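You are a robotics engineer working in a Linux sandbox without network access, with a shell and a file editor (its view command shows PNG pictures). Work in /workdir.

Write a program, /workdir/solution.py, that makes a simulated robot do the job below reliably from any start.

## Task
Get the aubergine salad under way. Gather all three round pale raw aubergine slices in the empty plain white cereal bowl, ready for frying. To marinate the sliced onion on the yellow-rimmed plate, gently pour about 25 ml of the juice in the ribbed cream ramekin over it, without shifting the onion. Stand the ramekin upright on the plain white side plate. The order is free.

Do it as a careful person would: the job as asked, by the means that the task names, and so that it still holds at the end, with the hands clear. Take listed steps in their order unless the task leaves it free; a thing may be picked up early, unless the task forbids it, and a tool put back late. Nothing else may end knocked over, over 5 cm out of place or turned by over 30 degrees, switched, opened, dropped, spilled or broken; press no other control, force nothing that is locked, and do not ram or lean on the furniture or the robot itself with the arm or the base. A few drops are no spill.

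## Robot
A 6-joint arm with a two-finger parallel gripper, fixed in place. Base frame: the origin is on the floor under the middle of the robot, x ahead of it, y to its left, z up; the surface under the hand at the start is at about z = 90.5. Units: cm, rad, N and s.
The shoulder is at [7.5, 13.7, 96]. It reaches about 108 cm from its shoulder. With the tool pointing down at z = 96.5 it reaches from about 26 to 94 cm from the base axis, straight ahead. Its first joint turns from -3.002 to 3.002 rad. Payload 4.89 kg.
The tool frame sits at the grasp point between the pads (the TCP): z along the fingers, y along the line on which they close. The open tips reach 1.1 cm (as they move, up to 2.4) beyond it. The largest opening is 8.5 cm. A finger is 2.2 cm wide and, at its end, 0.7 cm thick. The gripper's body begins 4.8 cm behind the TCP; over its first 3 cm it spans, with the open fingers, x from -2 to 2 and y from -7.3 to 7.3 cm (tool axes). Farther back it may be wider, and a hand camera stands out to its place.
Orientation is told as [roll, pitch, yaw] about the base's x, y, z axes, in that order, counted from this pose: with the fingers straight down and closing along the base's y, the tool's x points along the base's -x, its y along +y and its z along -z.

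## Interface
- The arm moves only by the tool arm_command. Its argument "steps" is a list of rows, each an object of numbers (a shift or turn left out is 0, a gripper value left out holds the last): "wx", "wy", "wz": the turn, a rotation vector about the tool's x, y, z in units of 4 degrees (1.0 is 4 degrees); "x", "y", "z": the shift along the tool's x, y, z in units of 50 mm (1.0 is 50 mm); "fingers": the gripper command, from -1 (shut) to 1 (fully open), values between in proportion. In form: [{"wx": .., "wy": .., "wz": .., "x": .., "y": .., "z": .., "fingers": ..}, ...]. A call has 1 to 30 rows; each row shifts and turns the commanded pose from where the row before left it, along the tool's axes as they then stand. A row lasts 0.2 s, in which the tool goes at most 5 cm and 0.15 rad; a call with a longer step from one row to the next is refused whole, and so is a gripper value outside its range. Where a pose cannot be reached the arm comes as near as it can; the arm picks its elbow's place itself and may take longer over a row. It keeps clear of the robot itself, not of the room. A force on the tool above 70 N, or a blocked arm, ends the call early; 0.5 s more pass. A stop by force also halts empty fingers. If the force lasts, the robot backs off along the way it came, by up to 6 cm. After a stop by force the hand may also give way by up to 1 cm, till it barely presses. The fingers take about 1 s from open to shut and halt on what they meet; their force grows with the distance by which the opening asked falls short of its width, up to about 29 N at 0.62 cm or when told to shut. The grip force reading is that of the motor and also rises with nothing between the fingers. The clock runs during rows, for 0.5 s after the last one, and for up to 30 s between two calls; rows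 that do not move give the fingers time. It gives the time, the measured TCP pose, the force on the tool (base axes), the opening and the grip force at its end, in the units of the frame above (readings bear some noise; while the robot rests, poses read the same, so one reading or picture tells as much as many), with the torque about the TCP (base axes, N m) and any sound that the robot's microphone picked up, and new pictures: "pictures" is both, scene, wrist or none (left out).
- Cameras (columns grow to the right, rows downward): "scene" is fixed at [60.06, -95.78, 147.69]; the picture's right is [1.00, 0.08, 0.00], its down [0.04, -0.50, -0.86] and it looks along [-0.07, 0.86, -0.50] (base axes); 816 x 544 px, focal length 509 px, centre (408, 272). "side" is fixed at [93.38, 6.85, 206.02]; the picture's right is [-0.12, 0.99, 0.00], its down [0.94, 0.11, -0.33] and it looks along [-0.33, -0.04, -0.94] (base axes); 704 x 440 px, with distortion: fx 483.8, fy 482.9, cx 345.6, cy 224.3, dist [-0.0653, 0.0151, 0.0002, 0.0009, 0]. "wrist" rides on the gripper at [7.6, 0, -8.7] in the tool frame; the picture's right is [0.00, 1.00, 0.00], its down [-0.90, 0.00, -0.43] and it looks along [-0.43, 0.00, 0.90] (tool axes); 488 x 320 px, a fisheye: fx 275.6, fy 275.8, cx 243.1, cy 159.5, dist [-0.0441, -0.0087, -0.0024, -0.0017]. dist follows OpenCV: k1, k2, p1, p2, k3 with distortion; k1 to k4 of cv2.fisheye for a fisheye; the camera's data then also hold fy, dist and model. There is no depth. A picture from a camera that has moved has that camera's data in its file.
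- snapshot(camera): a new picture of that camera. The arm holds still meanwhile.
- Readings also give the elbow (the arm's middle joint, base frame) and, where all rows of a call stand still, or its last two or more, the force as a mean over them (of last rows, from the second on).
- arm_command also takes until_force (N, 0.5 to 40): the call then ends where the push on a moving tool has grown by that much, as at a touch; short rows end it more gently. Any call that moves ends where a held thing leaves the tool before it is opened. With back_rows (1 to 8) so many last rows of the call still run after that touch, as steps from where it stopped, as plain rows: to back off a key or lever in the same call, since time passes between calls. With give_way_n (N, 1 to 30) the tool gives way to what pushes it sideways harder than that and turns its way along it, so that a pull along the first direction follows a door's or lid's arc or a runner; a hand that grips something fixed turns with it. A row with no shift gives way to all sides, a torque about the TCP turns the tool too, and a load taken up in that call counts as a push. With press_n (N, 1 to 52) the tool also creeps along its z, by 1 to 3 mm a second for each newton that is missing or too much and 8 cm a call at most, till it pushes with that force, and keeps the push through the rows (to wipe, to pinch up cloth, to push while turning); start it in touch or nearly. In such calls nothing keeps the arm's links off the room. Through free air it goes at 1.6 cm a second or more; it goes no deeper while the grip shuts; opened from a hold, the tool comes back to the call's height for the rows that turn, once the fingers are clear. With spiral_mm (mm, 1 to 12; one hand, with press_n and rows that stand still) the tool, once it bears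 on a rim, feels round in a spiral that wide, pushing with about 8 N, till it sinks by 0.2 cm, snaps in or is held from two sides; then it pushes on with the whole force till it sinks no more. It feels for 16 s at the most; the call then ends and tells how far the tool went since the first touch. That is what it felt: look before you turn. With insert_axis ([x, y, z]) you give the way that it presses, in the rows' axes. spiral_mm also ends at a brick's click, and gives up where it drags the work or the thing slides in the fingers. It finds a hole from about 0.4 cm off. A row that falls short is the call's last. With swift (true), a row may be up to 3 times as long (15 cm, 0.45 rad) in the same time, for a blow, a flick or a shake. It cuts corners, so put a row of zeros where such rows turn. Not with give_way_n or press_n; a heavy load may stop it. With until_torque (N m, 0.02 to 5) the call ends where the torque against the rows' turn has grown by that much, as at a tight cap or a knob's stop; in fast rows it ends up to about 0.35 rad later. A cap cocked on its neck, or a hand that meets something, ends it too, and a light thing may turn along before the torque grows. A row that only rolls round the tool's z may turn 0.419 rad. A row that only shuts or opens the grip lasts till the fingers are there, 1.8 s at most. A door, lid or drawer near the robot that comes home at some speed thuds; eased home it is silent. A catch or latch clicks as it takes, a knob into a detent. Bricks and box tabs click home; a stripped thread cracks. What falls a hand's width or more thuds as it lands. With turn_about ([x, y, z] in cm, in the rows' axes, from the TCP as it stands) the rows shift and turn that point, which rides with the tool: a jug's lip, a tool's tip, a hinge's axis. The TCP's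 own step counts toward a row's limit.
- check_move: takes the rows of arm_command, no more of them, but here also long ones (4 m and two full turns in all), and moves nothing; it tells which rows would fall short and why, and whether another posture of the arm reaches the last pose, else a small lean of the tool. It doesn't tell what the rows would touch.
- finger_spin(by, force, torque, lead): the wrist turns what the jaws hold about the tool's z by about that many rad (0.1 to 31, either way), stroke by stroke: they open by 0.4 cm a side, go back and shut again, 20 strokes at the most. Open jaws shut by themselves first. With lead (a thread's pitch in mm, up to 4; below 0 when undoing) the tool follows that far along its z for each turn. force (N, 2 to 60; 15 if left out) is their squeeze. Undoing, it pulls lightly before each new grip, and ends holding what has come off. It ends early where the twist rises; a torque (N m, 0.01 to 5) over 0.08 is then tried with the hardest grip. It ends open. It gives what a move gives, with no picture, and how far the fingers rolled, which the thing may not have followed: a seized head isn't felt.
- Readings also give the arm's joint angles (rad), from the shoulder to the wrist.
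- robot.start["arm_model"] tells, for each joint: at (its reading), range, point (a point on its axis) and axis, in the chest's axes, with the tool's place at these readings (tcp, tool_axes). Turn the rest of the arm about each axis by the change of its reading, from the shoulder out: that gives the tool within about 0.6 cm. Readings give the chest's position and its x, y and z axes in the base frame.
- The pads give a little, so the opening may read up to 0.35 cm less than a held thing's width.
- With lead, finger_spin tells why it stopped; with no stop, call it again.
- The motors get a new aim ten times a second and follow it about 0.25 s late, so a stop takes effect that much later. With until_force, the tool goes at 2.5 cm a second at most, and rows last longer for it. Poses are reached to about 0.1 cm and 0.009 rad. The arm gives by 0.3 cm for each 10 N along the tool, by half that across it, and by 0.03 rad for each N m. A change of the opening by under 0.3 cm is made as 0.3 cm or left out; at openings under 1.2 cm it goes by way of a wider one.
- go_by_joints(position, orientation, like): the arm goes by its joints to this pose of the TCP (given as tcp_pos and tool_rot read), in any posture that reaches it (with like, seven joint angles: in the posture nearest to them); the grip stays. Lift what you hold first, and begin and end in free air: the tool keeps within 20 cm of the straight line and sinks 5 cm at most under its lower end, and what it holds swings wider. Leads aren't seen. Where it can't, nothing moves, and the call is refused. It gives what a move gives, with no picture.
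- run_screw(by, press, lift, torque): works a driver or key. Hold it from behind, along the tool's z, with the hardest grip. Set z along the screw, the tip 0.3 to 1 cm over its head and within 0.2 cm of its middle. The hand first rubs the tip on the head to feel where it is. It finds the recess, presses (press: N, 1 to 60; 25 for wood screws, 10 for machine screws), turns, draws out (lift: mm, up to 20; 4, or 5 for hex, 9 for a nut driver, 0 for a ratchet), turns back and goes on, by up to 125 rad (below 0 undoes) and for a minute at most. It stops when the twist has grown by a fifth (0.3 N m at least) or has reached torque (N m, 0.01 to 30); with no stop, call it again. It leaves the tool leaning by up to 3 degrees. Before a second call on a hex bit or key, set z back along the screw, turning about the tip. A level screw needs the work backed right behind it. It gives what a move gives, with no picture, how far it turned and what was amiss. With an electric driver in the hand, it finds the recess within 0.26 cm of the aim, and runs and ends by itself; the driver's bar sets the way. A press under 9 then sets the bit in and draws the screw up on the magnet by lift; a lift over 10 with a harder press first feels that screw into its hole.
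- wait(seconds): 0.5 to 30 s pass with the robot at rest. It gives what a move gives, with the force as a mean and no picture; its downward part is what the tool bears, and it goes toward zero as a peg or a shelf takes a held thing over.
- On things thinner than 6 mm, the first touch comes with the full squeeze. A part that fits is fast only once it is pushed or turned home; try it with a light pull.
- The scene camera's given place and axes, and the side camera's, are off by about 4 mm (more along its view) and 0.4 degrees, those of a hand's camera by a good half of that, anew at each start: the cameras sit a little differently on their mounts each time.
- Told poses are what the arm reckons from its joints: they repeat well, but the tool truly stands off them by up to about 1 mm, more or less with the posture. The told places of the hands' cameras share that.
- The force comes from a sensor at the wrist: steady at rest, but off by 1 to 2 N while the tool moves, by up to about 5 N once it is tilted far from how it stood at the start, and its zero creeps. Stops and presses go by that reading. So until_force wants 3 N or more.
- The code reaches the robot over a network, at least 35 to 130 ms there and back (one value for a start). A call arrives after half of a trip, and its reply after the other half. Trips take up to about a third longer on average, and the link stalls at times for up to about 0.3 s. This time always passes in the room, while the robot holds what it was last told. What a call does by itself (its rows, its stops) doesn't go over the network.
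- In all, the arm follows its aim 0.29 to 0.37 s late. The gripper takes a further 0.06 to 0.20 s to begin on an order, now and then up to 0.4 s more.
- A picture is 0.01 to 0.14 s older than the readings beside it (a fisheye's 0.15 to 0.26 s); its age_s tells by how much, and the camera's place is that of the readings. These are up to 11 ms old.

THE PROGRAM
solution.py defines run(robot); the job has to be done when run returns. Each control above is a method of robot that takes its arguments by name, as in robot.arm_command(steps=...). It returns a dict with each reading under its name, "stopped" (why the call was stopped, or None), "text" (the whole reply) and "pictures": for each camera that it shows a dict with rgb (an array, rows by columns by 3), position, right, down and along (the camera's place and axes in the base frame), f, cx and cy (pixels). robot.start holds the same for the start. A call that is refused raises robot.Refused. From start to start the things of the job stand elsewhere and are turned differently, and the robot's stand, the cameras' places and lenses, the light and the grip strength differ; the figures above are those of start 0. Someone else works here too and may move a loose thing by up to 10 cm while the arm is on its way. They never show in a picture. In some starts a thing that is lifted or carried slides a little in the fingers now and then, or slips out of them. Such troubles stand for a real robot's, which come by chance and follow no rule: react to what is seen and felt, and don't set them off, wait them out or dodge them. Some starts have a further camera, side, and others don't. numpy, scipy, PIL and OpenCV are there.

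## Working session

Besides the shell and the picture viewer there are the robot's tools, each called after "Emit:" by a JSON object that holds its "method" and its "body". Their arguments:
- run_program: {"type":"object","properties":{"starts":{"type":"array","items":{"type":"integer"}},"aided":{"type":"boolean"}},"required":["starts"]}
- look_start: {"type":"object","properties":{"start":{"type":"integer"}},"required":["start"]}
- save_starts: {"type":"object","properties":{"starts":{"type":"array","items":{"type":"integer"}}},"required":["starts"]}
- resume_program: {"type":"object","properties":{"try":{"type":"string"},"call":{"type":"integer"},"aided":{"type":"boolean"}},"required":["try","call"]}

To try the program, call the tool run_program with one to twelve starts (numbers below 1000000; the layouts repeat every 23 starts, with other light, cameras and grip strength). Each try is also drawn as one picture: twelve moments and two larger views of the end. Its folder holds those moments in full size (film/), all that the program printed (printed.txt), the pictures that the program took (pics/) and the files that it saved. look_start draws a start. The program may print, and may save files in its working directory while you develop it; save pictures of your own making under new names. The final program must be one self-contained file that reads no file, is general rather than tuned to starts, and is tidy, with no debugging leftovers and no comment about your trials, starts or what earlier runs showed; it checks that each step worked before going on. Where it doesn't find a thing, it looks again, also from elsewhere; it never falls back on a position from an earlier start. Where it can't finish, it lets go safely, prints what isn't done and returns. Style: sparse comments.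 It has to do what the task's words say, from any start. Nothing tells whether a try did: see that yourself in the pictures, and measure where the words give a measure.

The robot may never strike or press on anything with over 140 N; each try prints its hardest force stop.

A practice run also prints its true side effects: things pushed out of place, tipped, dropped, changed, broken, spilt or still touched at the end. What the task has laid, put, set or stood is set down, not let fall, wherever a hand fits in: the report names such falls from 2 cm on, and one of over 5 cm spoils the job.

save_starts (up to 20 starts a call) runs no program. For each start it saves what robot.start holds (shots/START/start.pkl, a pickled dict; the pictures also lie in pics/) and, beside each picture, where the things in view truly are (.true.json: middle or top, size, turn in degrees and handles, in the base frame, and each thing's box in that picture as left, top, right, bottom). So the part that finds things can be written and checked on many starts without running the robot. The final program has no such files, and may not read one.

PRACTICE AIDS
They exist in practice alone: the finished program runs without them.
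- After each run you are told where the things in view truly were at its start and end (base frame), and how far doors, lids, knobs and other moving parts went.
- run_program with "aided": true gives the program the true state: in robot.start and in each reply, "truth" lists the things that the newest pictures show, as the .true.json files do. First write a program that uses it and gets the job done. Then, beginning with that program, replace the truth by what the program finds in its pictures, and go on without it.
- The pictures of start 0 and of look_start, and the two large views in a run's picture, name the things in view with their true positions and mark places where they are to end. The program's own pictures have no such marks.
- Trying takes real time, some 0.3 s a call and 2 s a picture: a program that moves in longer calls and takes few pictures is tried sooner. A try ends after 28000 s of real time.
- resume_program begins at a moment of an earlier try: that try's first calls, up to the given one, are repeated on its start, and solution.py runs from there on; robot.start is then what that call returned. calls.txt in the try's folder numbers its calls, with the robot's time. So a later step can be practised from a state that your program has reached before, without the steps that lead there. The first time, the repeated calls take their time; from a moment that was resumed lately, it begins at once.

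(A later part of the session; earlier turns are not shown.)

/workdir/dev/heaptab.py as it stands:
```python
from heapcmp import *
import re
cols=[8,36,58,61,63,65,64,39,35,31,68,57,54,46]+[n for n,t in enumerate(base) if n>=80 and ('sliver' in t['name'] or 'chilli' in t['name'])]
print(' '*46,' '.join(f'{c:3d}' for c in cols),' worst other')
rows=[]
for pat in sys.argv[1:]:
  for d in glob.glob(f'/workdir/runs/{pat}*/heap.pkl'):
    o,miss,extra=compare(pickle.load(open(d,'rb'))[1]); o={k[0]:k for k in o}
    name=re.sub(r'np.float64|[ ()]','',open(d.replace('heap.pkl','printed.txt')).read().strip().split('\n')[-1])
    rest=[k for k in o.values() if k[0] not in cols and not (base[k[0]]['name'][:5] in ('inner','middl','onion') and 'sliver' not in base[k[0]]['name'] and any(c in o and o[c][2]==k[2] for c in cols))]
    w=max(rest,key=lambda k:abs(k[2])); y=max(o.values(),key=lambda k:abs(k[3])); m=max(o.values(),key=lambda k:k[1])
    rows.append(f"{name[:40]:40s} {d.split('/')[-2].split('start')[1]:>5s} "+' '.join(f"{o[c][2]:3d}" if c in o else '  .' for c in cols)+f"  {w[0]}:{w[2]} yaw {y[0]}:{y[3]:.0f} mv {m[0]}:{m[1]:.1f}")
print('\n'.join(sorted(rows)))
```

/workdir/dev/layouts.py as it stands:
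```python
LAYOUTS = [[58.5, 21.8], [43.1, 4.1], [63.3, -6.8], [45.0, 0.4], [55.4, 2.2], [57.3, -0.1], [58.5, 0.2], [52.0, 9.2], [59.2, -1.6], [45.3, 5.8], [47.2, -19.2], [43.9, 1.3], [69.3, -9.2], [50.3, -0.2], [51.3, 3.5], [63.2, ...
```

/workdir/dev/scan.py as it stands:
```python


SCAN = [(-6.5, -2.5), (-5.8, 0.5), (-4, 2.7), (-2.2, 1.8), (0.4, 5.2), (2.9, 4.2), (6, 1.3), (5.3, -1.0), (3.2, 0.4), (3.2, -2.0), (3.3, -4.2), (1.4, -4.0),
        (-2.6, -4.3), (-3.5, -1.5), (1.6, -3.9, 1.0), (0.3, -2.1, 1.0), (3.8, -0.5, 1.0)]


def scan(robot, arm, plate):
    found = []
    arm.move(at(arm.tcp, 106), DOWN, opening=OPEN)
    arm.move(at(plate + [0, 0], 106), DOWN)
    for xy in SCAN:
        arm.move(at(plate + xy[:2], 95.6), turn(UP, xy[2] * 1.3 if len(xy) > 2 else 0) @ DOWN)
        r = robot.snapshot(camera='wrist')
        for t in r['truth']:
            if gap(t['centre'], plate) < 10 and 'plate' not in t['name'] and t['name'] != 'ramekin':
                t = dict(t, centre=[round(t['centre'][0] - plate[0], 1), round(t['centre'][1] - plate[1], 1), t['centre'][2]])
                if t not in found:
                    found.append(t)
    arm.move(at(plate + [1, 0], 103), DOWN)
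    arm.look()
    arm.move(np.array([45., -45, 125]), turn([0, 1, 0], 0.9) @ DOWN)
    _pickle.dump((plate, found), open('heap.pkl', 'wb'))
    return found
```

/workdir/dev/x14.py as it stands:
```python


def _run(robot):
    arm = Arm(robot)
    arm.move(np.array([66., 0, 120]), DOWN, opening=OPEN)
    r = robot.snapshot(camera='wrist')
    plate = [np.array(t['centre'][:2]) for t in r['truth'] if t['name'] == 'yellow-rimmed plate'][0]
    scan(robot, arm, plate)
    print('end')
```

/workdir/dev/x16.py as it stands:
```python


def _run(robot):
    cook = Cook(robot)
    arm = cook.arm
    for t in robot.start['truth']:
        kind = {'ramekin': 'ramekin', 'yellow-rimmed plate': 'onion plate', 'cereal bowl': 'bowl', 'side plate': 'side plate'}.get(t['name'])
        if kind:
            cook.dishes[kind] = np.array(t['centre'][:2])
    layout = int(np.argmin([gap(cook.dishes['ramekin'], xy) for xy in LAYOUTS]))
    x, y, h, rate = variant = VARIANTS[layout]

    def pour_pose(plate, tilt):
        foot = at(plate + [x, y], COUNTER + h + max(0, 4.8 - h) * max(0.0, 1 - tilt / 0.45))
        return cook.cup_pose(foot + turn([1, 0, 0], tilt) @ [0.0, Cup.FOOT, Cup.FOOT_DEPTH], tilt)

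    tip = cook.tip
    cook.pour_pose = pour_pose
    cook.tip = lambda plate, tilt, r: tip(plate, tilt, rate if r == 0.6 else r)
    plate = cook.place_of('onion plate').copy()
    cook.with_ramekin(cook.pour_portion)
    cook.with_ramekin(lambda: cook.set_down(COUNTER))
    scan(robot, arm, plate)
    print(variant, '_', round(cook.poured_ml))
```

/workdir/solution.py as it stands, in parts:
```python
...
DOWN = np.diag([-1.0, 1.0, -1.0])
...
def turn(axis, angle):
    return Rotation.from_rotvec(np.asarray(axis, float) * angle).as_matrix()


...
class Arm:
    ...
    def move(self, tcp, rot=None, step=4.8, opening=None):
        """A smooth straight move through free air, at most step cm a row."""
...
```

Emit:
{"method": "run_program", "body": {"starts": [99,100,101,102,103,104,105,106,107,108,109,110]}}

```text
start 99: the program ran to its end; ended at 262 s after 163 calls; force stops 0; side effects: none; picture: runs/052_start99/film.png
truly, at the start (base frame, cm): raw aubergine slice middle [60.6, 24.3, 90.8], turned -64.0 degrees; cereal bowl middle [58.3, 46.6, 93.9], turned 172.0 degrees; raw aubergine slice middle [45.0, 25.1, 90.8], turned -100.0 degrees; raw aubergine slice middle [48.3, 33.5, 90.8], turned -95.0 degrees; ramekin middle [52.0, 9.2, 92.8], turned -151.0 degrees; yellow-rimmed plate middle [77.8, 7.8, 91.8], turned -90.0 degrees; side plate middle [51.5, -35.3, 91.5], turned 165.0 degrees
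truly, at the end (base frame, cm): raw aubergine slice middle [58.2, 46.6, 92.1], turned -65.0 degrees; cereal bowl middle [58.3, 46.6, 93.9], turned 172.0 degrees; raw aubergine slice middle [58.4, 46.5, 92.7], turned -102.0 degrees; raw aubergine slice middle [58.4, 46.4, 91.6], turned -96.0 degrees; ramekin middle [51.5, -35.3, 93.4], turned -153.0 degrees; yellow-rimmed plate middle [77.8, 7.8, 91.8], turned -90.0 degrees; side plate middle [51.5, -35.3, 91.5], turned 165.0 degrees; tongs middle [78.6, -27.6, 92.0], turned -2.0 degrees; teaspoon middle [75.0, -21.5, 91.2], turned 3.0 degrees
truly, parts that move: top drawer slides from 0 (shut) to 475 (open) mm: 0 at the start, 0 to 0 on the way, 0 at the end
3 slices laid in the bowl, 24.2 ml of juice poured.

start 100: the program ran to its end; ended at 260 s after 168 calls; force stops 0; side effects: none; picture: runs/052_start100/film.png
truly, at the start (base frame, cm): raw aubergine slice middle [49.2, 35.3, 90.8], turned 42.0 degrees; cereal bowl middle [65.9, 43.9, 93.9], turned 47.0 degrees; raw aubergine slice middle [46.1, 0.0, 90.8], turned 142.0 degrees; raw aubergine slice middle [48.3, 11.2, 90.8], turned 17.0 degrees; ramekin middle [59.2, -1.6, 92.8], turned -122.0 degrees; yellow-rimmed plate middle [82.8, 2.8, 91.8], turned -90.0 degrees; side plate middle [56.9, -38.0, 91.5], turned 167.0 degrees; inner onion layer middle [77.5, 0.1, 92.0], turned -48.0 degrees; middle onion layer middle [77.7, 0.1, 91.9], turned -48.0 degrees; outer onion layer middle [78.0, 0.2, 91.9], turned -48.0 degrees; outer onion layer middle [78.6, -2.1, 91.5], turned 126.0 degrees; outer onion layer middle [78.1, 3.9, 92.0], turned 100.0 degrees; inner onion layer middle [80.5, -1.3, 92.1], turned 41.0 degrees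; middle onion layer middle [80.4, -1.0, 92.1], turned 41.0 degrees; outer onion layer middle [80.4, -0.7, 92.1], turned 41.0 degrees; onion heart middle [80.9, 2.5, 92.8], turned -64.0 degrees
truly, at the end (base frame, cm): raw aubergine slice middle [66.8, 35.2, 91.6], turned 41.0 degrees; cereal bowl middle [66.6, 35.1, 93.9], turned 52.0 degrees; raw aubergine slice middle [66.7, 34.9, 92.7], turned 140.0 degrees; raw aubergine slice middle [66.9, 35.1, 92.1], turned 16.0 degrees; ramekin middle [56.8, -37.8, 93.4], turned -116.0 degrees; yellow-rimmed plate middle [82.8, 2.8, 91.8], turned -90.0 degrees; side plate middle [56.9, -38.0, 91.5], turned 167.0 degrees
truly, parts that move: top drawer slides from 0 (shut) to 475 (open) mm: 0 at the start, 0 to 0 on the way, 0 at the end
3 slices laid in the bowl, 23.1 ml of juice poured.

start 101: the program ran to its end; ended at 273 s after 163 calls; force stops 0; side effects: none; picture: runs/052_start101/film.png
truly, at the start (base frame, cm): raw aubergine slice middle [40.9, 29.3, 90.8], turned 76.0 degrees; cereal bowl middle [45.2, 45.4, 93.9], turned -8.0 degrees; raw aubergine slice middle [57.3, 18.7, 90.8], turned 101.0 degrees; raw aubergine slice middle [59.7, 39.8, 90.8], turned -63.0 degrees; ramekin middle [45.3, 5.8, 92.8], turned 48.0 degrees; yellow-rimmed plate middle [77.8, 7.8, 91.8], turned -90.0 degrees; side plate middle [50.5, -27.4, 91.5], turned 84.0 degrees; teaspoon middle [75.0, -21.5, 91.2], turned 3.0 degrees; tongs middle [78.6, -27.6, 92.0], turned -2.0 degrees; outer onion layer middle [73.6, 2.9, 91.5], turned 126.0 degrees; inner onion layer middle [72.5, 5.1, 92.0], turned -48.0 degrees; middle onion layer middle [72.7, 5.1, 91.9], turned -48.0 degrees; serving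 spoon middle [78.0, -16.0, 91.6], turned 0.0 degrees; outer onion layer middle [73.0, 5.2, 91.9], turned -48.0 degrees; inner onion layer middle [75.5, 3.7, 92.1], turned 41.0 degrees; middle onion layer middle [75.4, 4.0, 92.1], turned 41.0 degrees
truly, at the end (base frame, cm): raw aubergine slice middle [45.0, 45.3, 92.1], turned 74.0 degrees; cereal bowl middle [45.2, 45.4, 93.9], turned -8.0 degrees; raw aubergine slice middle [45.3, 45.6, 92.7], turned 99.0 degrees; raw aubergine slice middle [45.1, 45.5, 91.6], turned -66.0 degrees; ramekin middle [50.5, -27.4, 93.4], turned 44.0 degrees; yellow-rimmed plate middle [77.8, 7.8, 91.8], turned -90.0 degrees; side plate middle [50.5, -27.4, 91.5], turned 84.0 degrees; tongs middle [78.6, -27.6, 92.0], turned -2.0 degrees; teaspoon middle [75.0, -21.5, 91.2], turned 3.0 degrees
3 slices laid in the bowl, 22.6 ml of juice poured.

start 102: the program ran to its end; ended at 283 s after 169 calls; force stops 0; side effects: none; picture: runs/052_start102/film.png
truly, at the start (base frame, cm): raw aubergine slice middle [54.6, 16.8, 90.8], turned 175.0 degrees; cereal bowl middle [47.1, 44.0, 93.9], turned 132.0 degrees; raw aubergine slice middle [50.2, 8.8, 90.8], turned -133.0 degrees; raw aubergine slice middle [43.8, 18.1, 90.8], turned 120.0 degrees; ramekin middle [47.2, -19.2, 92.8], turned -80.0 degrees; yellow-rimmed plate middle [77.8, -2.2, 91.8], turned -90.0 degrees; side plate middle [50.2, -38.4, 91.5], turned 167.0 degrees
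truly, at the end (base frame, cm): raw aubergine slice middle [46.9, 44.0, 91.6], turned 174.0 degrees; cereal bowl middle [47.1, 44.0, 93.9], turned 132.0 degrees; raw aubergine slice middle [46.8, 43.8, 92.7], turned -134.0 degrees; raw aubergine slice middle [47.1, 44.4, 92.1], turned 119.0 degrees; ramekin middle [50.2, -38.3, 93.4], turned -83.0 degrees; yellow-rimmed plate middle [77.8, -2.2, 91.8], turned -90.0 degrees; side plate middle [50.2, -38.4, 91.5], turned 167.0 degrees; teaspoon middle [75.0, -31.5, 91.2], turned 3.0 degrees; tongs middle [78.6, -37.6, 92.0], turned -2.0 degrees; middle onion layer middle [72.7, -4.9, 91.9], turned -48.0 degrees; outer onion layer middle [73.0, -4.8, 91.9], turned -48.0 degrees
3 slices laid in the bowl, 23.2 ml of juice poured.

start 103: the program ran to its end; ended at 274 s after 175 calls; force stops 0; side effects: none; picture: runs/052_start103/film.png
truly, at the start (base frame, cm): raw aubergine slice middle [60.6, 9.7, 90.8], turned -133.0 degrees; cereal bowl middle [56.4, 40.2, 93.9], turned -92.0 degrees; raw aubergine slice middle [61.4, 22.6, 90.8], turned 11.0 degrees; raw aubergine slice middle [46.3, 25.0, 90.8], turned -85.0 degrees; ramekin middle [43.9, 1.3, 92.8], turned 64.0 degrees; yellow-rimmed plate middle [77.8, 2.8, 91.8], turned -90.0 degrees; side plate middle [46.9, -24.2, 91.5], turned 129.0 degrees; fried aubergine strip middle [74.4, 24.8, 93.2], turned -106.0 degrees; fried aubergine slice middle [74.0, 21.6, 92.3], turned -44.0 degrees; fried aubergine slice middle [74.8, 26.5, 93.3], turned -52.0 degrees; fried aubergine slice middle [75.0, 23.7, 93.0], turned 167.0 degrees; fried aubergine strip middle [75.4, 25.4, 93.3], turned -119.0 degrees; fried aubergine slice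 middle [75.1, 18.9, 92.5], turned -46.0 degrees; fried aubergine slice middle [76.2, 20.5, 93.6], turned 171.0 degrees; fried aubergine strip middle [76.9, 20.9, 93.9], turned 142.0 degrees; fried aubergine slice middle [77.6, 23.1, 94.3], turned 62.0 degrees
truly, at the end (base frame, cm): raw aubergine slice middle [56.7, 39.9, 91.6], turned -134.0 degrees; cereal bowl middle [56.4, 40.2, 93.9], turned -92.0 degrees; raw aubergine slice middle [56.6, 39.9, 92.1], turned 2.0 degrees; raw aubergine slice middle [56.1, 40.1, 92.7], turned -86.0 degrees; ramekin middle [46.9, -24.1, 93.4], turned 63.0 degrees; yellow-rimmed plate middle [77.8, 2.8, 91.8], turned -90.0 degrees; side plate middle [46.9, -24.2, 91.5], turned 129.0 degrees; teaspoon middle [75.0, -26.5, 91.2], turned 3.0 degrees; tongs middle [78.7, -32.6, 92.0], turned -2.0 degrees
truly, parts that move: top drawer slides from 0 (shut) to 475 (open) mm: 0 at the start, 0 to 0 on the way, 0 at the end
A slice: it is not where it was; looking again.
3 slices laid in the bowl, 21.7 ml of juice poured.

start 104: the program ran to its end; ended at 328 s after 203 calls; force stops 0; side effects: none; picture: runs/052_start104/film.png
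truly, at the start (base frame, cm): raw aubergine slice middle [60.6, 16.2, 90.8], turned 105.0 degrees; cereal bowl middle [67.1, 38.0, 93.9], turned 54.0 degrees; raw aubergine slice middle [50.4, 24.8, 90.8], turned -86.0 degrees; raw aubergine slice middle [51.4, 0.9, 90.8], turned 158.0 degrees; ramekin middle [69.3, -9.2, 92.8], turned 74.0 degrees; yellow-rimmed plate middle [87.8, -2.2, 91.8], turned -90.0 degrees; side plate middle [61.2, -34.3, 91.5], turned 78.0 degrees
truly, at the end (base frame, cm): raw aubergine slice middle [66.8, 38.2, 92.1], turned 103.0 degrees; cereal bowl middle [67.1, 38.0, 93.9], turned 54.0 degrees; raw aubergine slice middle [66.8, 38.1, 91.6], turned -88.0 degrees; raw aubergine slice middle [66.9, 37.8, 92.7], turned 156.0 degrees; ramekin middle [61.2, -34.2, 93.4], turned 76.0 degrees; yellow-rimmed plate middle [87.8, -2.2, 91.8], turned -90.0 degrees; side plate middle [61.2, -34.3, 91.5], turned 78.0 degrees
A slice: it is not where it was; looking again.
3 slices laid in the bowl, 24.0 ml of juice poured.

start 105: the program ran to its end; ended at 304 s after 192 calls; force stops 0; side effects: none; picture: runs/052_start105/film.png
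truly, at the start (base frame, cm): raw aubergine slice middle [50.7, 10.1, 90.8], turned 44.0 degrees; cereal bowl middle [59.4, 45.9, 93.9], turned -38.0 degrees; raw aubergine slice middle [68.6, 26.6, 90.8], turned 51.0 degrees; raw aubergine slice middle [58.5, 18.5, 90.8], turned -179.0 degrees; ramekin middle [50.3, -0.2, 92.8], turned -179.0 degrees; yellow-rimmed plate middle [87.8, 2.8, 91.8], turned -90.0 degrees; side plate middle [59.5, -35.0, 91.5], turned -105.0 degrees
truly, at the end (base frame, cm): raw aubergine slice middle [59.7, 46.0, 92.7], turned 50.0 degrees; cereal bowl middle [59.4, 45.9, 93.9], turned -38.0 degrees; raw aubergine slice middle [59.7, 45.8, 91.6], turned 49.0 degrees; raw aubergine slice middle [59.5, 45.6, 92.1], turned 179.0 degrees; ramekin middle [59.5, -35.0, 93.4], turned 177.0 degrees; yellow-rimmed plate middle [87.8, 2.8, 91.8], turned -90.0 degrees; side plate middle [59.5, -35.0, 91.5], turned -105.0 degrees
truly, parts that move: top drawer slides from 0 (shut) to 475 (open) mm: 0 at the start, 0 to 0 on the way, 0 at the end; second drawer slides from 0 (shut) to 475 (open) mm: 0 at the start, 0 to 0 on the way, 0 at the end
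The ramekin slid in the fingers; taking it anew.
3 slices laid in the bowl, 25.8 ml of juice poured.

start 106: the program ran to its end; ended at 294 s after 195 calls; force stops 0; side effects: none; picture: runs/052_start106/film.png
truly, at the start (base frame, cm): raw aubergine slice middle [58.6, 24.0, 90.8], turned -177.0 degrees; cereal bowl middle [54.2, 38.3, 93.9], turned 82.0 degrees; raw aubergine slice middle [48.6, 14.4, 90.8], turned -59.0 degrees; raw aubergine slice middle [45.6, 22.2, 90.8], turned 148.0 degrees; ramekin middle [51.3, 3.5, 92.8], turned 115.0 degrees; yellow-rimmed plate middle [82.8, 2.8, 91.8], turned -90.0 degrees; side plate middle [55.5, -33.0, 91.5], turned -165.0 degrees; onion sliver middle [77.0, 3.0, 91.7], turned 69.0 degrees; outer onion layer middle [78.1, 3.9, 92.0], turned 100.0 degrees; inner onion layer middle [77.5, 0.1, 92.0], turned -48.0 degrees; outer onion layer middle [77.0, 1.7, 91.5], turned -35.0 degrees; middle onion layer middle [77.7, 0.1, 91.9], turned -48.0 degrees; outer onion layer middle [78.0, 0.2, 91.9], turned -48.0 degrees; red onion piece middle [79.3, 5.5, 92.1], turned -123.0 degrees; onion heart middle [79.6, 6.7, 92.0], turned -48.0 degrees; inner onion layer middle [79.9, 6.8, 92.1], turned -47.0 degrees
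truly, at the end (base frame, cm): raw aubergine slice middle [54.0, 38.6, 91.6], turned -179.0 degrees; cereal bowl middle [54.2, 38.3, 93.9], turned 82.0 degrees; raw aubergine slice middle [54.2, 38.6, 92.7], turned -61.0 degrees; raw aubergine slice middle [54.1, 38.4, 92.1], turned 146.0 degrees; ramekin middle [55.4, -32.9, 93.4], turned 114.0 degrees; yellow-rimmed plate middle [82.8, 2.8, 91.8], turned -90.0 degrees; side plate middle [55.5, -33.0, 91.5], turned -164.0 degrees
truly, parts that move: top drawer slides from 0 (shut) to 475 (open) mm: 0 at the start, 0 to 0 on the way, 0 at the end
3 slices laid in the bowl, 24.4 ml of juice poured.

start 107: the program ran to its end; ended at 249 s after 157 calls; force stops 0; side effects: none; picture: runs/052_start107/film.png
truly, at the start (base frame, cm): raw aubergine slice middle [47.5, 31.9, 90.8], turned 135.0 degrees; cereal bowl middle [52.2, 50.7, 93.9], turned -67.0 degrees; raw aubergine slice middle [62.2, 26.3, 90.8], turned 146.0 degrees; raw aubergine slice middle [52.3, 18.8, 90.8], turned 46.0 degrees; ramekin middle [63.2, -7.4, 92.8], turned 93.0 degrees; yellow-rimmed plate middle [82.8, -2.2, 91.8], turned -90.0 degrees; side plate middle [52.9, -28.4, 91.5], turned 155.0 degrees; inner onion layer middle [77.5, -4.9, 92.0], turned -48.0 degrees; middle onion layer middle [77.7, -4.9, 91.9], turned -48.0 degrees; middle onion layer middle [76.8, -3.4, 91.6], turned -35.0 degrees; outer onion layer middle [77.0, -3.3, 91.5], turned -35.0 degrees; outer onion layer middle [78.0, -4.8, 91.9], turned -48.0 degrees; outer onion layer middle [78.6, -7.1, 91.5], turned 126.0 degrees; outer onion layer middle [78.1, -1.1, 92.0], turned 100.0 degrees; onion heart middle [80.5, -6.7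, 92.1], turned 41.0 degrees; inner onion layer middle [80.5, -6.3, 92.1], turned 41.0 degrees
truly, at the end (base frame, cm): raw aubergine slice middle [52.3, 50.5, 91.6], turned 134.0 degrees; cereal bowl middle [52.2, 50.7, 93.9], turned -67.0 degrees; raw aubergine slice middle [52.4, 50.5, 92.1], turned 144.0 degrees; raw aubergine slice middle [52.3, 50.9, 92.7], turned 44.0 degrees; ramekin middle [52.9, -28.4, 93.4], turned 93.0 degrees; yellow-rimmed plate middle [82.8, -2.2, 91.8], turned -90.0 degrees; side plate middle [52.9, -28.4, 91.5], turned 155.0 degrees
truly, parts that move: top drawer slides from 0 (shut) to 475 (open) mm: 0 at the start, 0 to 0 on the way, 0 at the end
3 slices laid in the bowl, 23.2 ml of juice poured.

start 108: the program ran to its end; ended at 268 s after 174 calls; force stops 0; side effects: none; picture: runs/052_start108/film.png
truly, at the start (base frame, cm): raw aubergine slice middle [43.9, 17.3, 90.8], turned 135.0 degrees; cereal bowl middle [44.7, 45.0, 93.9], turned 9.0 degrees; raw aubergine slice middle [42.7, 7.1, 90.8], turned -145.0 degrees; raw aubergine slice middle [51.6, 30.8, 90.8], turned 55.0 degrees; ramekin middle [56.9, 13.3, 92.8], turned -121.0 degrees; yellow-rimmed plate middle [77.8, 7.8, 91.8], turned -90.0 degrees; side plate middle [45.3, -11.1, 91.5], turned 175.0 degrees
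truly, at the end (base frame, cm): raw aubergine slice middle [44.7, 45.1, 92.7], turned 134.0 degrees; cereal bowl middle [44.7, 45.0, 93.9], turned 9.0 degrees; raw aubergine slice middle [44.7, 45.0, 91.6], turned -148.0 degrees; raw aubergine slice middle [44.6, 45.1, 92.1], turned 56.0 degrees; ramekin middle [45.2, -11.1, 93.4], turned -121.0 degrees; yellow-rimmed plate middle [77.8, 7.8, 91.8], turned -90.0 degrees; side plate middle [45.3, -11.1, 91.5], turned 175.0 degrees; tongs middle [78.7, -27.6, 92.0], turned -2.0 degrees; teaspoon middle [75.0, -21.5, 91.2], turned 3.0 degrees
truly, parts that move: top drawer slides from 0 (shut) to 475 (open) mm: 0 at the start, 0 to 0 on the way, 0 at the end
3 slices laid in the bowl, 23.5 ml of juice poured.

start 109: the program ran to its end; ended at 258 s after 158 calls; force stops 0; side effects: none; picture: runs/052_start109/film.png
truly, at the start (base frame, cm): raw aubergine slice middle [70.8, 27.3, 90.8], turned -83.0 degrees; cereal bowl middle [62.4, 53.5, 93.9], turned -65.0 degrees; raw aubergine slice middle [49.6, 11.1, 90.8], turned 18.0 degrees; raw aubergine slice middle [52.8, -1.5, 90.8], turned 112.0 degrees; ramekin middle [68.5, 9.0, 92.8], turned -129.0 degrees; yellow-rimmed plate middle [87.8, 2.8, 91.8], turned -90.0 degrees; side plate middle [58.8, -38.8, 91.5], turned 154.0 degrees
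truly, at the end (base frame, cm): raw aubergine slice middle [62.3, 53.5, 92.1], turned -84.0 degrees; cereal bowl middle [62.4, 53.5, 93.9], turned -65.0 degrees; raw aubergine slice middle [62.3, 53.5, 92.7], turned 15.0 degrees; raw aubergine slice middle [62.5, 53.5, 91.6], turned 110.0 degrees; ramekin middle [58.8, -38.8, 93.4], turned -134.0 degrees; yellow-rimmed plate middle [87.8, 2.8, 91.8], turned -90.0 degrees; side plate middle [58.8, -38.8, 91.5], turned 154.0 degrees
truly, parts that move: top drawer slides from 0 (shut) to 475 (open) mm: 0 at the start, 0 to 0 on the way, 0 at the end; second drawer slides from 0 (shut) to 475 (open) mm: 0 at the start, 0 to 0 on the way, 0 at the end
3 slices laid in the bowl, 24.2 ml of juice poured.

start 110: the program ran to its end; ended at 293 s after 175 calls; force stops 0; side effects: onion sliver tipped; picture: runs/052_start110/film.png
truly, at the start (base frame, cm): raw aubergine slice middle [69.4, 20.3, 90.8], turned -78.0 degrees; cereal bowl middle [60.8, 47.5, 93.9], turned -40.0 degrees; raw aubergine slice middle [62.9, -12.2, 90.8], turned 54.0 degrees; raw aubergine slice middle [49.7, 9.6, 90.8], turned 130.0 degrees; ramekin middle [52.5, -6.0, 92.8], turned -79.0 degrees; yellow-rimmed plate middle [87.8, -2.2, 91.8], turned -90.0 degrees; side plate middle [58.2, -30.1, 91.5], turned -16.0 degrees
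truly, at the end (base frame, cm): raw aubergine slice middle [60.8, 47.5, 91.6], turned -79.0 degrees; cereal bowl middle [60.8, 47.5, 93.9], turned -40.0 degrees; raw aubergine slice middle [60.9, 47.4, 92.7], turned 54.0 degrees; raw aubergine slice middle [60.8, 47.4, 92.1], turned 128.0 degrees; ramekin middle [58.2, -30.1, 93.4], turned -80.0 degrees; yellow-rimmed plate middle [87.8, -2.2, 91.8], turned -90.0 degrees; side plate middle [58.2, -30.1, 91.5], turned -16.0 degrees
truly, parts that move: top drawer slides from 0 (shut) to 475 (open) mm: 0 at the start, 0 to 0 on the way, 0 at the end
3 slices laid in the bowl, 23.1 ml of juice poured.
```

```bash
cd /workdir; tail -32 runs/052_start110/calls.txt | tr '\n' ';'; sed -i '/^    arm.move(np.array(\[45., -45, 125\])/d' dev/scan.py; cat src/*.py dev/hook.py dev/scan.py dev/x14.py > solution.py
```

```text
144 232.4 s arm_command;145 233.5 s wait;146 233.6 s snapshot;147 237.5 s arm_command;148 238.6 s wait;149 238.6 s snapshot;150 245.5 s arm_command;151 247.7 s arm_command;152 249.3 s wait;153 253.7 s arm_command;154 255.2 s arm_command;155 260.6 s arm_command;156 263.2 s arm_command;157 264.6 s wait;158 265.7 s wait;159 265.7 s snapshot;160 268.5 s arm_command;161 272.5 s arm_command;162 274.4 s arm_command;163 275.5 s wait;164 275.6 s snapshot;165 278.1 s arm_command;166 279.1 s wait;167 279.2 s snapshot;168 283.1 s arm_command;169 284.1 s wait;170 284.2 s snapshot;171 286.1 s arm_command;172 288.8 s arm_command;173 289.9 s wait;174 290.0 s snapshot;175 293.0 s arm_command;
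```

Emit:
{"method": "resume_program", "body": {"try": "052_start110", "call": 175, "aided": true}}

```text
start 110: the program ran to its end; ended at 329 s after 41 calls; force stops 0; side effects: onion sliver tipped; picture: runs/053_start110/film.png
truly, at the start (base frame, cm): raw aubergine slice middle [69.4, 20.3, 90.8], turned -78.0 degrees; cereal bowl middle [60.8, 47.5, 93.9], turned -40.0 degrees; raw aubergine slice middle [62.9, -12.2, 90.8], turned 54.0 degrees; raw aubergine slice middle [49.7, 9.6, 90.8], turned 130.0 degrees; ramekin middle [52.5, -6.0, 92.8], turned -79.0 degrees; yellow-rimmed plate middle [87.8, -2.2, 91.8], turned -90.0 degrees; side plate middle [58.2, -30.1, 91.5], turned -16.0 degrees
truly, at the end (base frame, cm): raw aubergine slice middle [60.8, 47.5, 91.6], turned -79.0 degrees; cereal bowl middle [60.8, 47.5, 93.9], turned -40.0 degrees; raw aubergine slice middle [60.9, 47.4, 92.7], turned 54.0 degrees; raw aubergine slice middle [60.8, 47.4, 92.1], turned 128.0 degrees; ramekin middle [58.2, -30.1, 93.4], turned -80.0 degrees; yellow-rimmed plate middle [87.8, -2.2, 91.8], turned -90.0 degrees; side plate middle [58.2, -30.1, 91.5], turned -16.0 degrees; outer onion layer middle [88.2, -0.3, 92.8], turned 17.0 degrees; middle onion layer middle [88.2, -0.5, 92.7], turned 17.0 degrees; outer onion layer middle [86.7, -2.7, 92.7], turned -64.0 degrees; inner onion layer middle [88.1, -0.8, 92.6], turned 17.0 degrees; outer onion layer middle [90.8, -2.0, 92.6], turned 100.0 degrees; middle onion layer middle [86.5, -2.7, 92.7], turned -64.0 degrees; onion heart middle [88.1, -1.0, 92.6], turned 17.0 degrees; middle onion layer middle [90.9, -2.0, 92.6], turned 100.0 degrees; inner onion layer middle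 [86.2, -2.6, 92.7], turned -64.0 degrees
truly, parts that move: top drawer slides from 0 (shut) to 475 (open) mm: 0 at the start, 0 to 0 on the way, 0 at the end; second drawer slides from 0 (shut) to 475 (open) mm: 0 at the start, 0 to 0 on the way, 0 at the end
end
```

```bash
cd /workdir; cp dev/solution_051.py solution.py; cd dev; python3 heaptab.py 053; python3 heapcmp.py 053
```

```text
                                                 8  36  58  61  63  65  64  39  35  31  68  57  54  46  82  91  95  96 102  worst other
end                                        110 -15  -4  -4  -4   4  58  -2 -25   .  -4   0   0   1   0   0   1 -41  -3   .  1:-9 yaw 65:-20 mv 39:0.8
053_start110 end
   8 red onion pi[-3.5, 2.7, 92.1] s[3.2, 2.3, 0.6] y-123.0 t40 moved 0.3 dt -15 dy -2
   36 outer onion [2.7, 0.5, 92.8] s[2.0, 1.3, 0.4] y96.0 t14 moved 0.5 dt -4 dy 4
   39 green chilli[0.3, -2.1, 91.9] s[1.5, 0.9, 0.4] y-149.0 t48 moved 0.8 dt -25 dy 13
   65 onion sliver[3.5, -3.6, 91.6] s[3.1, 0.9, 0.3] y-135.0 t30 moved 0.7 dt 58 dy -20
   95 green chilli[2.7, -1.6, 91.8] s[1.3, 0.8, 0.4] y-70.0 t42 moved 0.4 dt -41 dy -2
   unseen ['outer onion [-2.6, 4.1, 92.2] s[4.1, 2.1, 0.4] y-47.0 t18', 'outer onion [-1.9, 5.6, 91.5] s[3.8, 2.3, 0.4] y95.0 t9', 'outer onion [-4.2, -4.9, 91.5] s[3.8, 1.4, 0.4] y126.0 t9', 'green chilli[1.6, -3.9, 91.3] s[1.4, 0.8, 0.4] y-97.0 t0', 'outer onion [2.1, 5.6, 91.4] s[3.4, 1.6, 0.3] y-20.0 t7', 'outer onion [6.9, -2.5, 91.8] s[3.8, 1.8, 0.3] y-134.0 t21', 'outer onion [-1.5, -0.9, 91.8] s[3.4, 2.0, 0.4] y112.0 t25', 'onion sliver[-1.2, -3.3, 91.7] s[2.7, 0.7, 0.4] y-31.0 t1']
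   extra ['outer onion [1.6, -0.4, 92.0] s[3.0, 1.7, 0.5] y-142.0 t23', 'outer onion [-1.0, -4.2, 91.3] s[3.6, 1.9, 0.4] y70.0 t2', 'outer onion [0.9, -2.2, 91.5] s[4.1, 2.1, 0.4] y59.0 t16', 'onion sliver[0.4, -0.2, 91.9] s[3.2, 0.8, 0.4] y-88.0 t42']
```

```bash
cd /workdir; cat > dev/v.py <<'EOF'
V7, V8 = (-1.7, -4.2, 5.8, 0.45), (-0.5, -3.7, 5.8, 0.45)
VARIANTS = [V7, V8] * 6
EOF
sed -i 's/rate if r == 0.6 else r/rate if r == 0.45 else r/' dev/x16.py
cat >> dev/scan.py <<'EOF'
EOF
python3 - <<'EOF'
s=open('/workdir/dev/scan.py').read()
s=s.replace("    _pickle.dump((plate, found)","    arm.move(np.array([45., -45, 125]), turn([0, 1, 0], 0.9) @ DOWN)\n    _pickle.dump((plate, found)")
open('/workdir/dev/scan.py','w').write(s)
EOF
cat src/*.py dev/hook.py dev/scan.py dev/layouts.py dev/v.py dev/x16.py > solution.py
```

```text
(no output)
```

Emit:
{"method": "run_program", "body": {"starts": [23,24,25,26,27,28,29,30,31,32,33,34], "aided": true}}

```text
start 23: the program ran to its end; ended at 103 s after 78 calls; force stops 0; side effects: none; picture: runs/054_start23/film.png
truly, at the start (base frame, cm): raw aubergine slice middle [46.2, 21.0, 90.8], turned 56.0 degrees; cereal bowl middle [52.8, 42.7, 93.9], turned -66.0 degrees; raw aubergine slice middle [64.9, 11.7, 90.8], turned -143.0 degrees; raw aubergine slice middle [46.7, 6.7, 90.8], turned -112.0 degrees; ramekin middle [58.5, 21.8, 92.8], turned 179.0 degrees; yellow-rimmed plate middle [82.8, 2.8, 91.8], turned -90.0 degrees; side plate middle [54.1, -40.0, 91.5], turned 138.0 degrees
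truly, at the end (base frame, cm): raw aubergine slice middle [46.2, 21.0, 90.8], turned 56.0 degrees; cereal bowl middle [52.8, 42.7, 93.9], turned -66.0 degrees; raw aubergine slice middle [64.9, 11.7, 90.8], turned -143.0 degrees; raw aubergine slice middle [46.7, 6.7, 90.8], turned -112.0 degrees; ramekin middle [58.4, 21.7, 92.8], turned -180.0 degrees; yellow-rimmed plate middle [82.8, 2.8, 91.8], turned -90.0 degrees; side plate middle [54.1, -40.0, 91.5], turned 138.0 degrees
(-1.7, -4.2, 5.8, 0.45) _ 25

start 24: the program ran to its end; ended at 108 s after 79 calls; force stops 0; side effects: none; picture: runs/054_start24/film.png
truly, at the start (base frame, cm): raw aubergine slice middle [54.2, 20.2, 90.8], turned -61.0 degrees; cereal bowl middle [62.0, 41.8, 93.9], turned -75.0 degrees; raw aubergine slice middle [43.9, 29.5, 90.8], turned 87.0 degrees; raw aubergine slice middle [39.6, 15.6, 90.8], turned 34.0 degrees; ramekin middle [43.1, 4.1, 92.8], turned 27.0 degrees; yellow-rimmed plate middle [77.8, 2.8, 91.8], turned -90.0 degrees; side plate middle [49.7, -24.1, 91.5], turned 100.0 degrees
truly, at the end (base frame, cm): raw aubergine slice middle [54.2, 20.2, 90.8], turned -61.0 degrees; cereal bowl middle [62.0, 41.8, 93.9], turned -75.0 degrees; raw aubergine slice middle [43.9, 29.5, 90.8], turned 87.0 degrees; raw aubergine slice middle [39.6, 15.6, 90.8], turned 34.0 degrees; ramekin middle [43.1, 4.0, 92.8], turned 29.0 degrees; yellow-rimmed plate middle [77.8, 2.8, 91.8], turned -90.0 degrees; side plate middle [49.7, -24.1, 91.5], turned 100.0 degrees
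(-0.5, -3.7, 5.8, 0.45) _ 24

start 25: the program ran to its end; ended at 105 s after 79 calls; force stops 0; side effects: none; picture: runs/054_start25/film.png
truly, at the start (base frame, cm): raw aubergine slice middle [47.7, 7.6, 90.8], turned 119.0 degrees; cereal bowl middle [48.1, 57.0, 93.9], turned 175.0 degrees; raw aubergine slice middle [55.8, 11.5, 90.8], turned -129.0 degrees; raw aubergine slice middle [44.9, 32.0, 90.8], turned -30.0 degrees; ramekin middle [63.3, -6.8, 92.8], turned -105.0 degrees; yellow-rimmed plate middle [82.8, 2.8, 91.8], turned -90.0 degrees; side plate middle [53.8, -28.6, 91.5], turned 113.0 degrees; fried aubergine slice middle [79.7, 20.5, 93.4], turned -90.0 degrees; outer onion layer middle [78.1, 3.9, 92.0], turned 100.0 degrees; fried aubergine slice middle [79.0, 21.6, 92.3], turned -44.0 degrees; fried aubergine slice middle [79.0, 20.3, 92.0], turned -73.0 degrees; fried aubergine slice middle [80.1, 18.9, 92.5], turned -46.0 degrees; red onion piece middle [79.3, 5.5, 92.1], turned -123.0 degrees; fried aubergine strip middle [79.4, 24.8, 93.2], turned -106.0 degrees; fried aubergine slice middle [81.2, 20.5, 93.6], turned 170.0 degrees; inner onion layer middle [79.9, 6.7, 92.1], turned -48.0 degrees
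truly, at the end (base frame, cm): raw aubergine slice middle [47.7, 7.6, 90.8], turned 119.0 degrees; cereal bowl middle [48.1, 57.0, 93.9], turned 175.0 degrees; raw aubergine slice middle [55.8, 11.5, 90.8], turned -129.0 degrees; raw aubergine slice middle [44.9, 32.0, 90.8], turned -30.0 degrees; ramekin middle [63.3, -6.8, 92.8], turned -104.0 degrees; yellow-rimmed plate middle [82.8, 2.8, 91.8], turned -90.0 degrees; side plate middle [53.8, -28.6, 91.5], turned 113.0 degrees
(-1.7, -4.2, 5.8, 0.45) _ 22

start 26: the program ran to its end; ended at 118 s after 79 calls; force stops 0; side effects: none; picture: runs/054_start26/film.png
truly, at the start (base frame, cm): raw aubergine slice middle [39.6, 28.0, 90.8], turned 49.0 degrees; cereal bowl middle [57.9, 41.4, 93.9], turned -72.0 degrees; raw aubergine slice middle [58.1, 4.4, 90.8], turned 160.0 degrees; raw aubergine slice middle [42.8, 16.9, 90.8], turned 163.0 degrees; ramekin middle [45.0, 0.4, 92.8], turned 151.0 degrees; yellow-rimmed plate middle [77.8, 2.8, 91.8], turned -90.0 degrees; side plate middle [49.2, -35.6, 91.5], turned 8.0 degrees; tongs middle [78.6, -32.6, 92.0], turned -2.0 degrees; teaspoon middle [75.0, -26.5, 91.2], turned 3.0 degrees
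truly, at the end (base frame, cm): raw aubergine slice middle [39.6, 28.0, 90.8], turned 49.0 degrees; cereal bowl middle [57.9, 41.4, 93.9], turned -72.0 degrees; raw aubergine slice middle [58.1, 4.4, 90.8], turned 160.0 degrees; raw aubergine slice middle [42.8, 16.9, 90.8], turned 163.0 degrees; ramekin middle [45.1, 0.2, 92.8], turned 152.0 degrees; yellow-rimmed plate middle [77.8, 2.8, 91.8], turned -90.0 degrees; side plate middle [49.2, -35.6, 91.5], turned 8.0 degrees
(-0.5, -3.7, 5.8, 0.45) _ 24

start 27: the program ran to its end; ended at 116 s after 79 calls; force stops 0; side effects: onion sliver tipped; picture: runs/054_start27/film.png
truly, at the start (base frame, cm): raw aubergine slice middle [60.6, 12.9, 90.8], turned -79.0 degrees; cereal bowl middle [58.7, 35.8, 93.9], turned 4.0 degrees; raw aubergine slice middle [44.4, 6.0, 90.8], turned 2.0 degrees; raw aubergine slice middle [62.5, 21.8, 90.8], turned 124.0 degrees; ramekin middle [55.4, 2.2, 92.8], turned -38.0 degrees; yellow-rimmed plate middle [82.8, 2.8, 91.8], turned -90.0 degrees; side plate middle [49.8, -33.0, 91.5], turned -94.0 degrees
truly, at the end (base frame, cm): raw aubergine slice middle [60.6, 12.9, 90.8], turned -79.0 degrees; cereal bowl middle [58.7, 35.8, 93.9], turned 4.0 degrees; raw aubergine slice middle [44.4, 6.0, 90.8], turned 2.0 degrees; raw aubergine slice middle [62.5, 21.8, 90.8], turned 124.0 degrees; ramekin middle [55.5, 2.0, 92.8], turned -36.0 degrees; yellow-rimmed plate middle [82.8, 2.8, 91.8], turned -90.0 degrees; side plate middle [49.8, -33.0, 91.5], turned -94.0 degrees
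(-1.7, -4.2, 5.8, 0.45) _ 26

start 28: the program ran to its end; ended at 107 s after 79 calls; force stops 0; side effects: none; picture: runs/054_start28/film.png
truly, at the start (base frame, cm): raw aubergine slice middle [62.9, 24.1, 90.8], turned -105.0 degrees; cereal bowl middle [55.7, 46.8, 93.9], turned -86.0 degrees; raw aubergine slice middle [51.5, 28.6, 90.8], turned 65.0 degrees; raw aubergine slice middle [51.3, 13.1, 90.8], turned -41.0 degrees; ramekin middle [57.3, -0.1, 92.8], turned 116.0 degrees; yellow-rimmed plate middle [82.8, 2.8, 91.8], turned -90.0 degrees; side plate middle [52.8, -36.8, 91.5], turned -74.0 degrees
truly, at the end (base frame, cm): raw aubergine slice middle [62.9, 24.1, 90.8], turned -105.0 degrees; cereal bowl middle [55.7, 46.8, 93.9], turned -86.0 degrees; raw aubergine slice middle [51.5, 28.6, 90.8], turned 65.0 degrees; raw aubergine slice middle [51.3, 13.1, 90.8], turned -41.0 degrees; ramekin middle [57.4, -0.1, 92.8], turned 117.0 degrees; yellow-rimmed plate middle [82.8, 2.8, 91.8], turned -90.0 degrees; side plate middle [52.8, -36.8, 91.5], turned -74.0 degrees
(-0.5, -3.7, 5.8, 0.45) _ 23

start 29: the program ran to its end; ended at 107 s after 79 calls; force stops 0; side effects: onion layer tipped; onion layer tipped; onion layer tipped; onion heart tipped; onion layer tipped; onion layer tipped; picture: runs/054_start29/film.png
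truly, at the start (base frame, cm): raw aubergine slice middle [60.1, 22.4, 90.8], turned 72.0 degrees; cereal bowl middle [52.6, 43.8, 93.9], turned 160.0 degrees; raw aubergine slice middle [67.4, 23.3, 90.8], turned -2.0 degrees; raw aubergine slice middle [45.5, 23.0, 90.8], turned -70.0 degrees; ramekin middle [58.5, 0.2, 92.8], turned 2.0 degrees; yellow-rimmed plate middle [82.8, -2.2, 91.8], turned -90.0 degrees; side plate middle [55.7, -20.6, 91.5], turned -88.0 degrees
truly, at the end (base frame, cm): raw aubergine slice middle [60.1, 22.4, 90.8], turned 72.0 degrees; cereal bowl middle [52.6, 43.8, 93.9], turned 160.0 degrees; raw aubergine slice middle [67.4, 23.3, 90.8], turned -2.0 degrees; raw aubergine slice middle [45.5, 23.0, 90.8], turned -70.0 degrees; ramekin middle [58.5, 0.2, 92.8], turned -2.0 degrees; yellow-rimmed plate middle [82.8, -2.2, 91.8], turned -90.0 degrees; side plate middle [55.7, -20.6, 91.5], turned -88.0 degrees
(-1.7, -4.2, 5.8, 0.45) _ 25

start 30: the program ran to its end; ended at 109 s after 79 calls; force stops 0; side effects: none; picture: runs/054_start30/film.png
truly, at the start (base frame, cm): raw aubergine slice middle [60.6, 24.3, 90.8], turned -64.0 degrees; cereal bowl middle [58.3, 46.6, 93.9], turned 172.0 degrees; raw aubergine slice middle [45.0, 25.1, 90.8], turned -100.0 degrees; raw aubergine slice middle [48.3, 33.5, 90.8], turned -95.0 degrees; ramekin middle [52.0, 9.2, 92.8], turned -151.0 degrees; yellow-rimmed plate middle [77.8, 7.8, 91.8], turned -90.0 degrees; side plate middle [51.5, -35.3, 91.5], turned 165.0 degrees
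truly, at the end (base frame, cm): raw aubergine slice middle [60.6, 24.3, 90.8], turned -64.0 degrees; cereal bowl middle [58.3, 46.6, 93.9], turned 172.0 degrees; raw aubergine slice middle [45.0, 25.1, 90.8], turned -100.0 degrees; raw aubergine slice middle [48.3, 33.5, 90.8], turned -95.0 degrees; ramekin middle [52.0, 9.1, 92.8], turned -155.0 degrees; yellow-rimmed plate middle [77.8, 7.8, 91.8], turned -90.0 degrees; side plate middle [51.5, -35.3, 91.5], turned 165.0 degrees
(-0.5, -3.7, 5.8, 0.45) _ 24

start 31: the program ran to its end; ended at 136 s after 99 calls; force stops 0; side effects: onion heart tipped; onion layer tipped; picture: runs/054_start31/film.png
truly, at the start (base frame, cm): raw aubergine slice middle [49.2, 35.3, 90.8], turned 42.0 degrees; cereal bowl middle [65.9, 43.9, 93.9], turned 47.0 degrees; raw aubergine slice middle [46.1, 0.0, 90.8], turned 142.0 degrees; raw aubergine slice middle [48.3, 11.2, 90.8], turned 17.0 degrees; ramekin middle [59.2, -1.6, 92.8], turned -122.0 degrees; yellow-rimmed plate middle [82.8, 2.8, 91.8], turned -90.0 degrees; side plate middle [56.9, -38.0, 91.5], turned 167.0 degrees
truly, at the end (base frame, cm): raw aubergine slice middle [49.2, 35.3, 90.8], turned 42.0 degrees; cereal bowl middle [65.9, 43.9, 93.9], turned 47.0 degrees; raw aubergine slice middle [46.1, 0.0, 90.8], turned 142.0 degrees; raw aubergine slice middle [48.3, 11.2, 90.8], turned 17.0 degrees; ramekin middle [59.1, -1.7, 92.8], turned -129.0 degrees; yellow-rimmed plate middle [82.8, 2.8, 91.8], turned -90.0 degrees; side plate middle [56.9, -38.0, 91.5], turned 167.0 degrees
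The ramekin slid in the fingers; taking it anew.
(-1.7, -4.2, 5.8, 0.45) _ 26

start 32: the program ran to its end; ended at 153 s after 96 calls; force stops 0; side effects: none; picture: runs/054_start32/film.png
truly, at the start (base frame, cm): raw aubergine slice middle [40.9, 29.3, 90.8], turned 76.0 degrees; cereal bowl middle [45.2, 45.4, 93.9], turned -8.0 degrees; raw aubergine slice middle [57.3, 18.7, 90.8], turned 101.0 degrees; raw aubergine slice middle [59.7, 39.8, 90.8], turned -63.0 degrees; ramekin middle [45.3, 5.8, 92.8], turned 48.0 degrees; yellow-rimmed plate middle [77.8, 7.8, 91.8], turned -90.0 degrees; side plate middle [50.5, -27.4, 91.5], turned 84.0 degrees
truly, at the end (base frame, cm): raw aubergine slice middle [40.9, 29.3, 90.8], turned 76.0 degrees; cereal bowl middle [45.2, 45.4, 93.9], turned -8.0 degrees; raw aubergine slice middle [57.3, 18.7, 90.8], turned 101.0 degrees; raw aubergine slice middle [59.7, 39.8, 90.8], turned -63.0 degrees; ramekin middle [45.3, 5.7, 92.8], turned 52.0 degrees; yellow-rimmed plate middle [77.8, 7.8, 91.8], turned -90.0 degrees; side plate middle [50.5, -27.4, 91.5], turned 84.0 degrees
(-0.5, -3.7, 5.8, 0.45) _ 27

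start 33: the program ran to its end; ended at 115 s after 79 calls; force stops 0; side effects: none; picture: runs/054_start33/film.png
truly, at the start (base frame, cm): raw aubergine slice middle [54.6, 16.8, 90.8], turned 175.0 degrees; cereal bowl middle [47.1, 44.0, 93.9], turned 132.0 degrees; raw aubergine slice middle [50.2, 8.8, 90.8], turned -133.0 degrees; raw aubergine slice middle [43.8, 18.1, 90.8], turned 120.0 degrees; ramekin middle [47.2, -19.2, 92.8], turned -80.0 degrees; yellow-rimmed plate middle [77.8, -2.2, 91.8], turned -90.0 degrees; side plate middle [50.2, -38.4, 91.5], turned 167.0 degrees; outer onion layer middle [72.0, -3.3, 91.5], turned -35.0 degrees; outer onion layer middle [73.0, -4.8, 91.9], turned -48.0 degrees; outer onion layer middle [73.1, -1.1, 92.0], turned 100.0 degrees; middle onion layer middle [75.4, -6.0, 92.1], turned 41.0 degrees; outer onion layer middle [75.4, -5.7, 92.1], turned 41.0 degrees; red onion piece middle [74.3, 0.5, 92.1], turned -123.0 degrees; inner onion layer middle [76.2, -2.5, 92.8], turned -64.0 degrees; onion heart middle [74.6, 1.6, 92.0], turned -48.0 degrees; middle onion layer middle [76.5, -2.6, 92.8], turned -64.0 degrees
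truly, at the end (base frame, cm): raw aubergine slice middle [54.6, 16.8, 90.8], turned 175.0 degrees; cereal bowl middle [47.1, 44.0, 93.9], turned 132.0 degrees; raw aubergine slice middle [50.2, 8.8, 90.8], turned -133.0 degrees; raw aubergine slice middle [43.8, 18.1, 90.8], turned 120.0 degrees; ramekin middle [47.2, -19.3, 92.8], turned -80.0 degrees; yellow-rimmed plate middle [77.8, -2.2, 91.8], turned -90.0 degrees; side plate middle [50.2, -38.4, 91.5], turned 167.0 degrees
(-1.7, -4.2, 5.8, 0.45) _ 22

start 34: the program ran to its end; ended at 108 s after 79 calls; force stops 0; side effects: none; picture: runs/054_start34/film.png
truly, at the start (base frame, cm): raw aubergine slice middle [60.6, 9.7, 90.8], turned -133.0 degrees; cereal bowl middle [56.4, 40.2, 93.9], turned -92.0 degrees; raw aubergine slice middle [61.4, 22.6, 90.8], turned 11.0 degrees; raw aubergine slice middle [46.3, 25.0, 90.8], turned -85.0 degrees; ramekin middle [43.9, 1.3, 92.8], turned 64.0 degrees; yellow-rimmed plate middle [77.8, 2.8, 91.8], turned -90.0 degrees; side plate middle [46.9, -24.2, 91.5], turned 129.0 degrees; onion heart middle [72.2, 0.1, 92.0], turned -48.0 degrees; inner onion layer middle [72.5, 0.1, 92.0], turned -48.0 degrees; middle onion layer middle [72.7, 0.1, 91.9], turned -48.0 degrees; outer onion layer middle [72.0, 1.7, 91.5], turned -35.0 degrees; outer onion layer middle [73.0, 0.2, 91.9], turned -48.0 degrees; outer onion layer middle [73.1, 3.9, 92.0], turned 100.0 degrees; middle onion layer middle [73.3, 3.9, 92.0], turned 100.0 degrees; outer onion layer middle [73.6, -2.1, 91.5], turned 126.0 degrees; onion heart middle [75.9, 2.5, 92.8], turned -64.0 degrees
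truly, at the end (base frame, cm): raw aubergine slice middle [60.6, 9.7, 90.8], turned -133.0 degrees; cereal bowl middle [56.4, 40.2, 93.9], turned -92.0 degrees; raw aubergine slice middle [61.4, 22.6, 90.8], turned 11.0 degrees; raw aubergine slice middle [46.3, 25.0, 90.8], turned -85.0 degrees; ramekin middle [43.9, 1.2, 92.8], turned 67.0 degrees; yellow-rimmed plate middle [77.8, 2.8, 91.8], turned -90.0 degrees; side plate middle [46.9, -24.2, 91.5], turned 129.0 degrees
(-0.5, -3.7, 5.8, 0.45) _ 22
```

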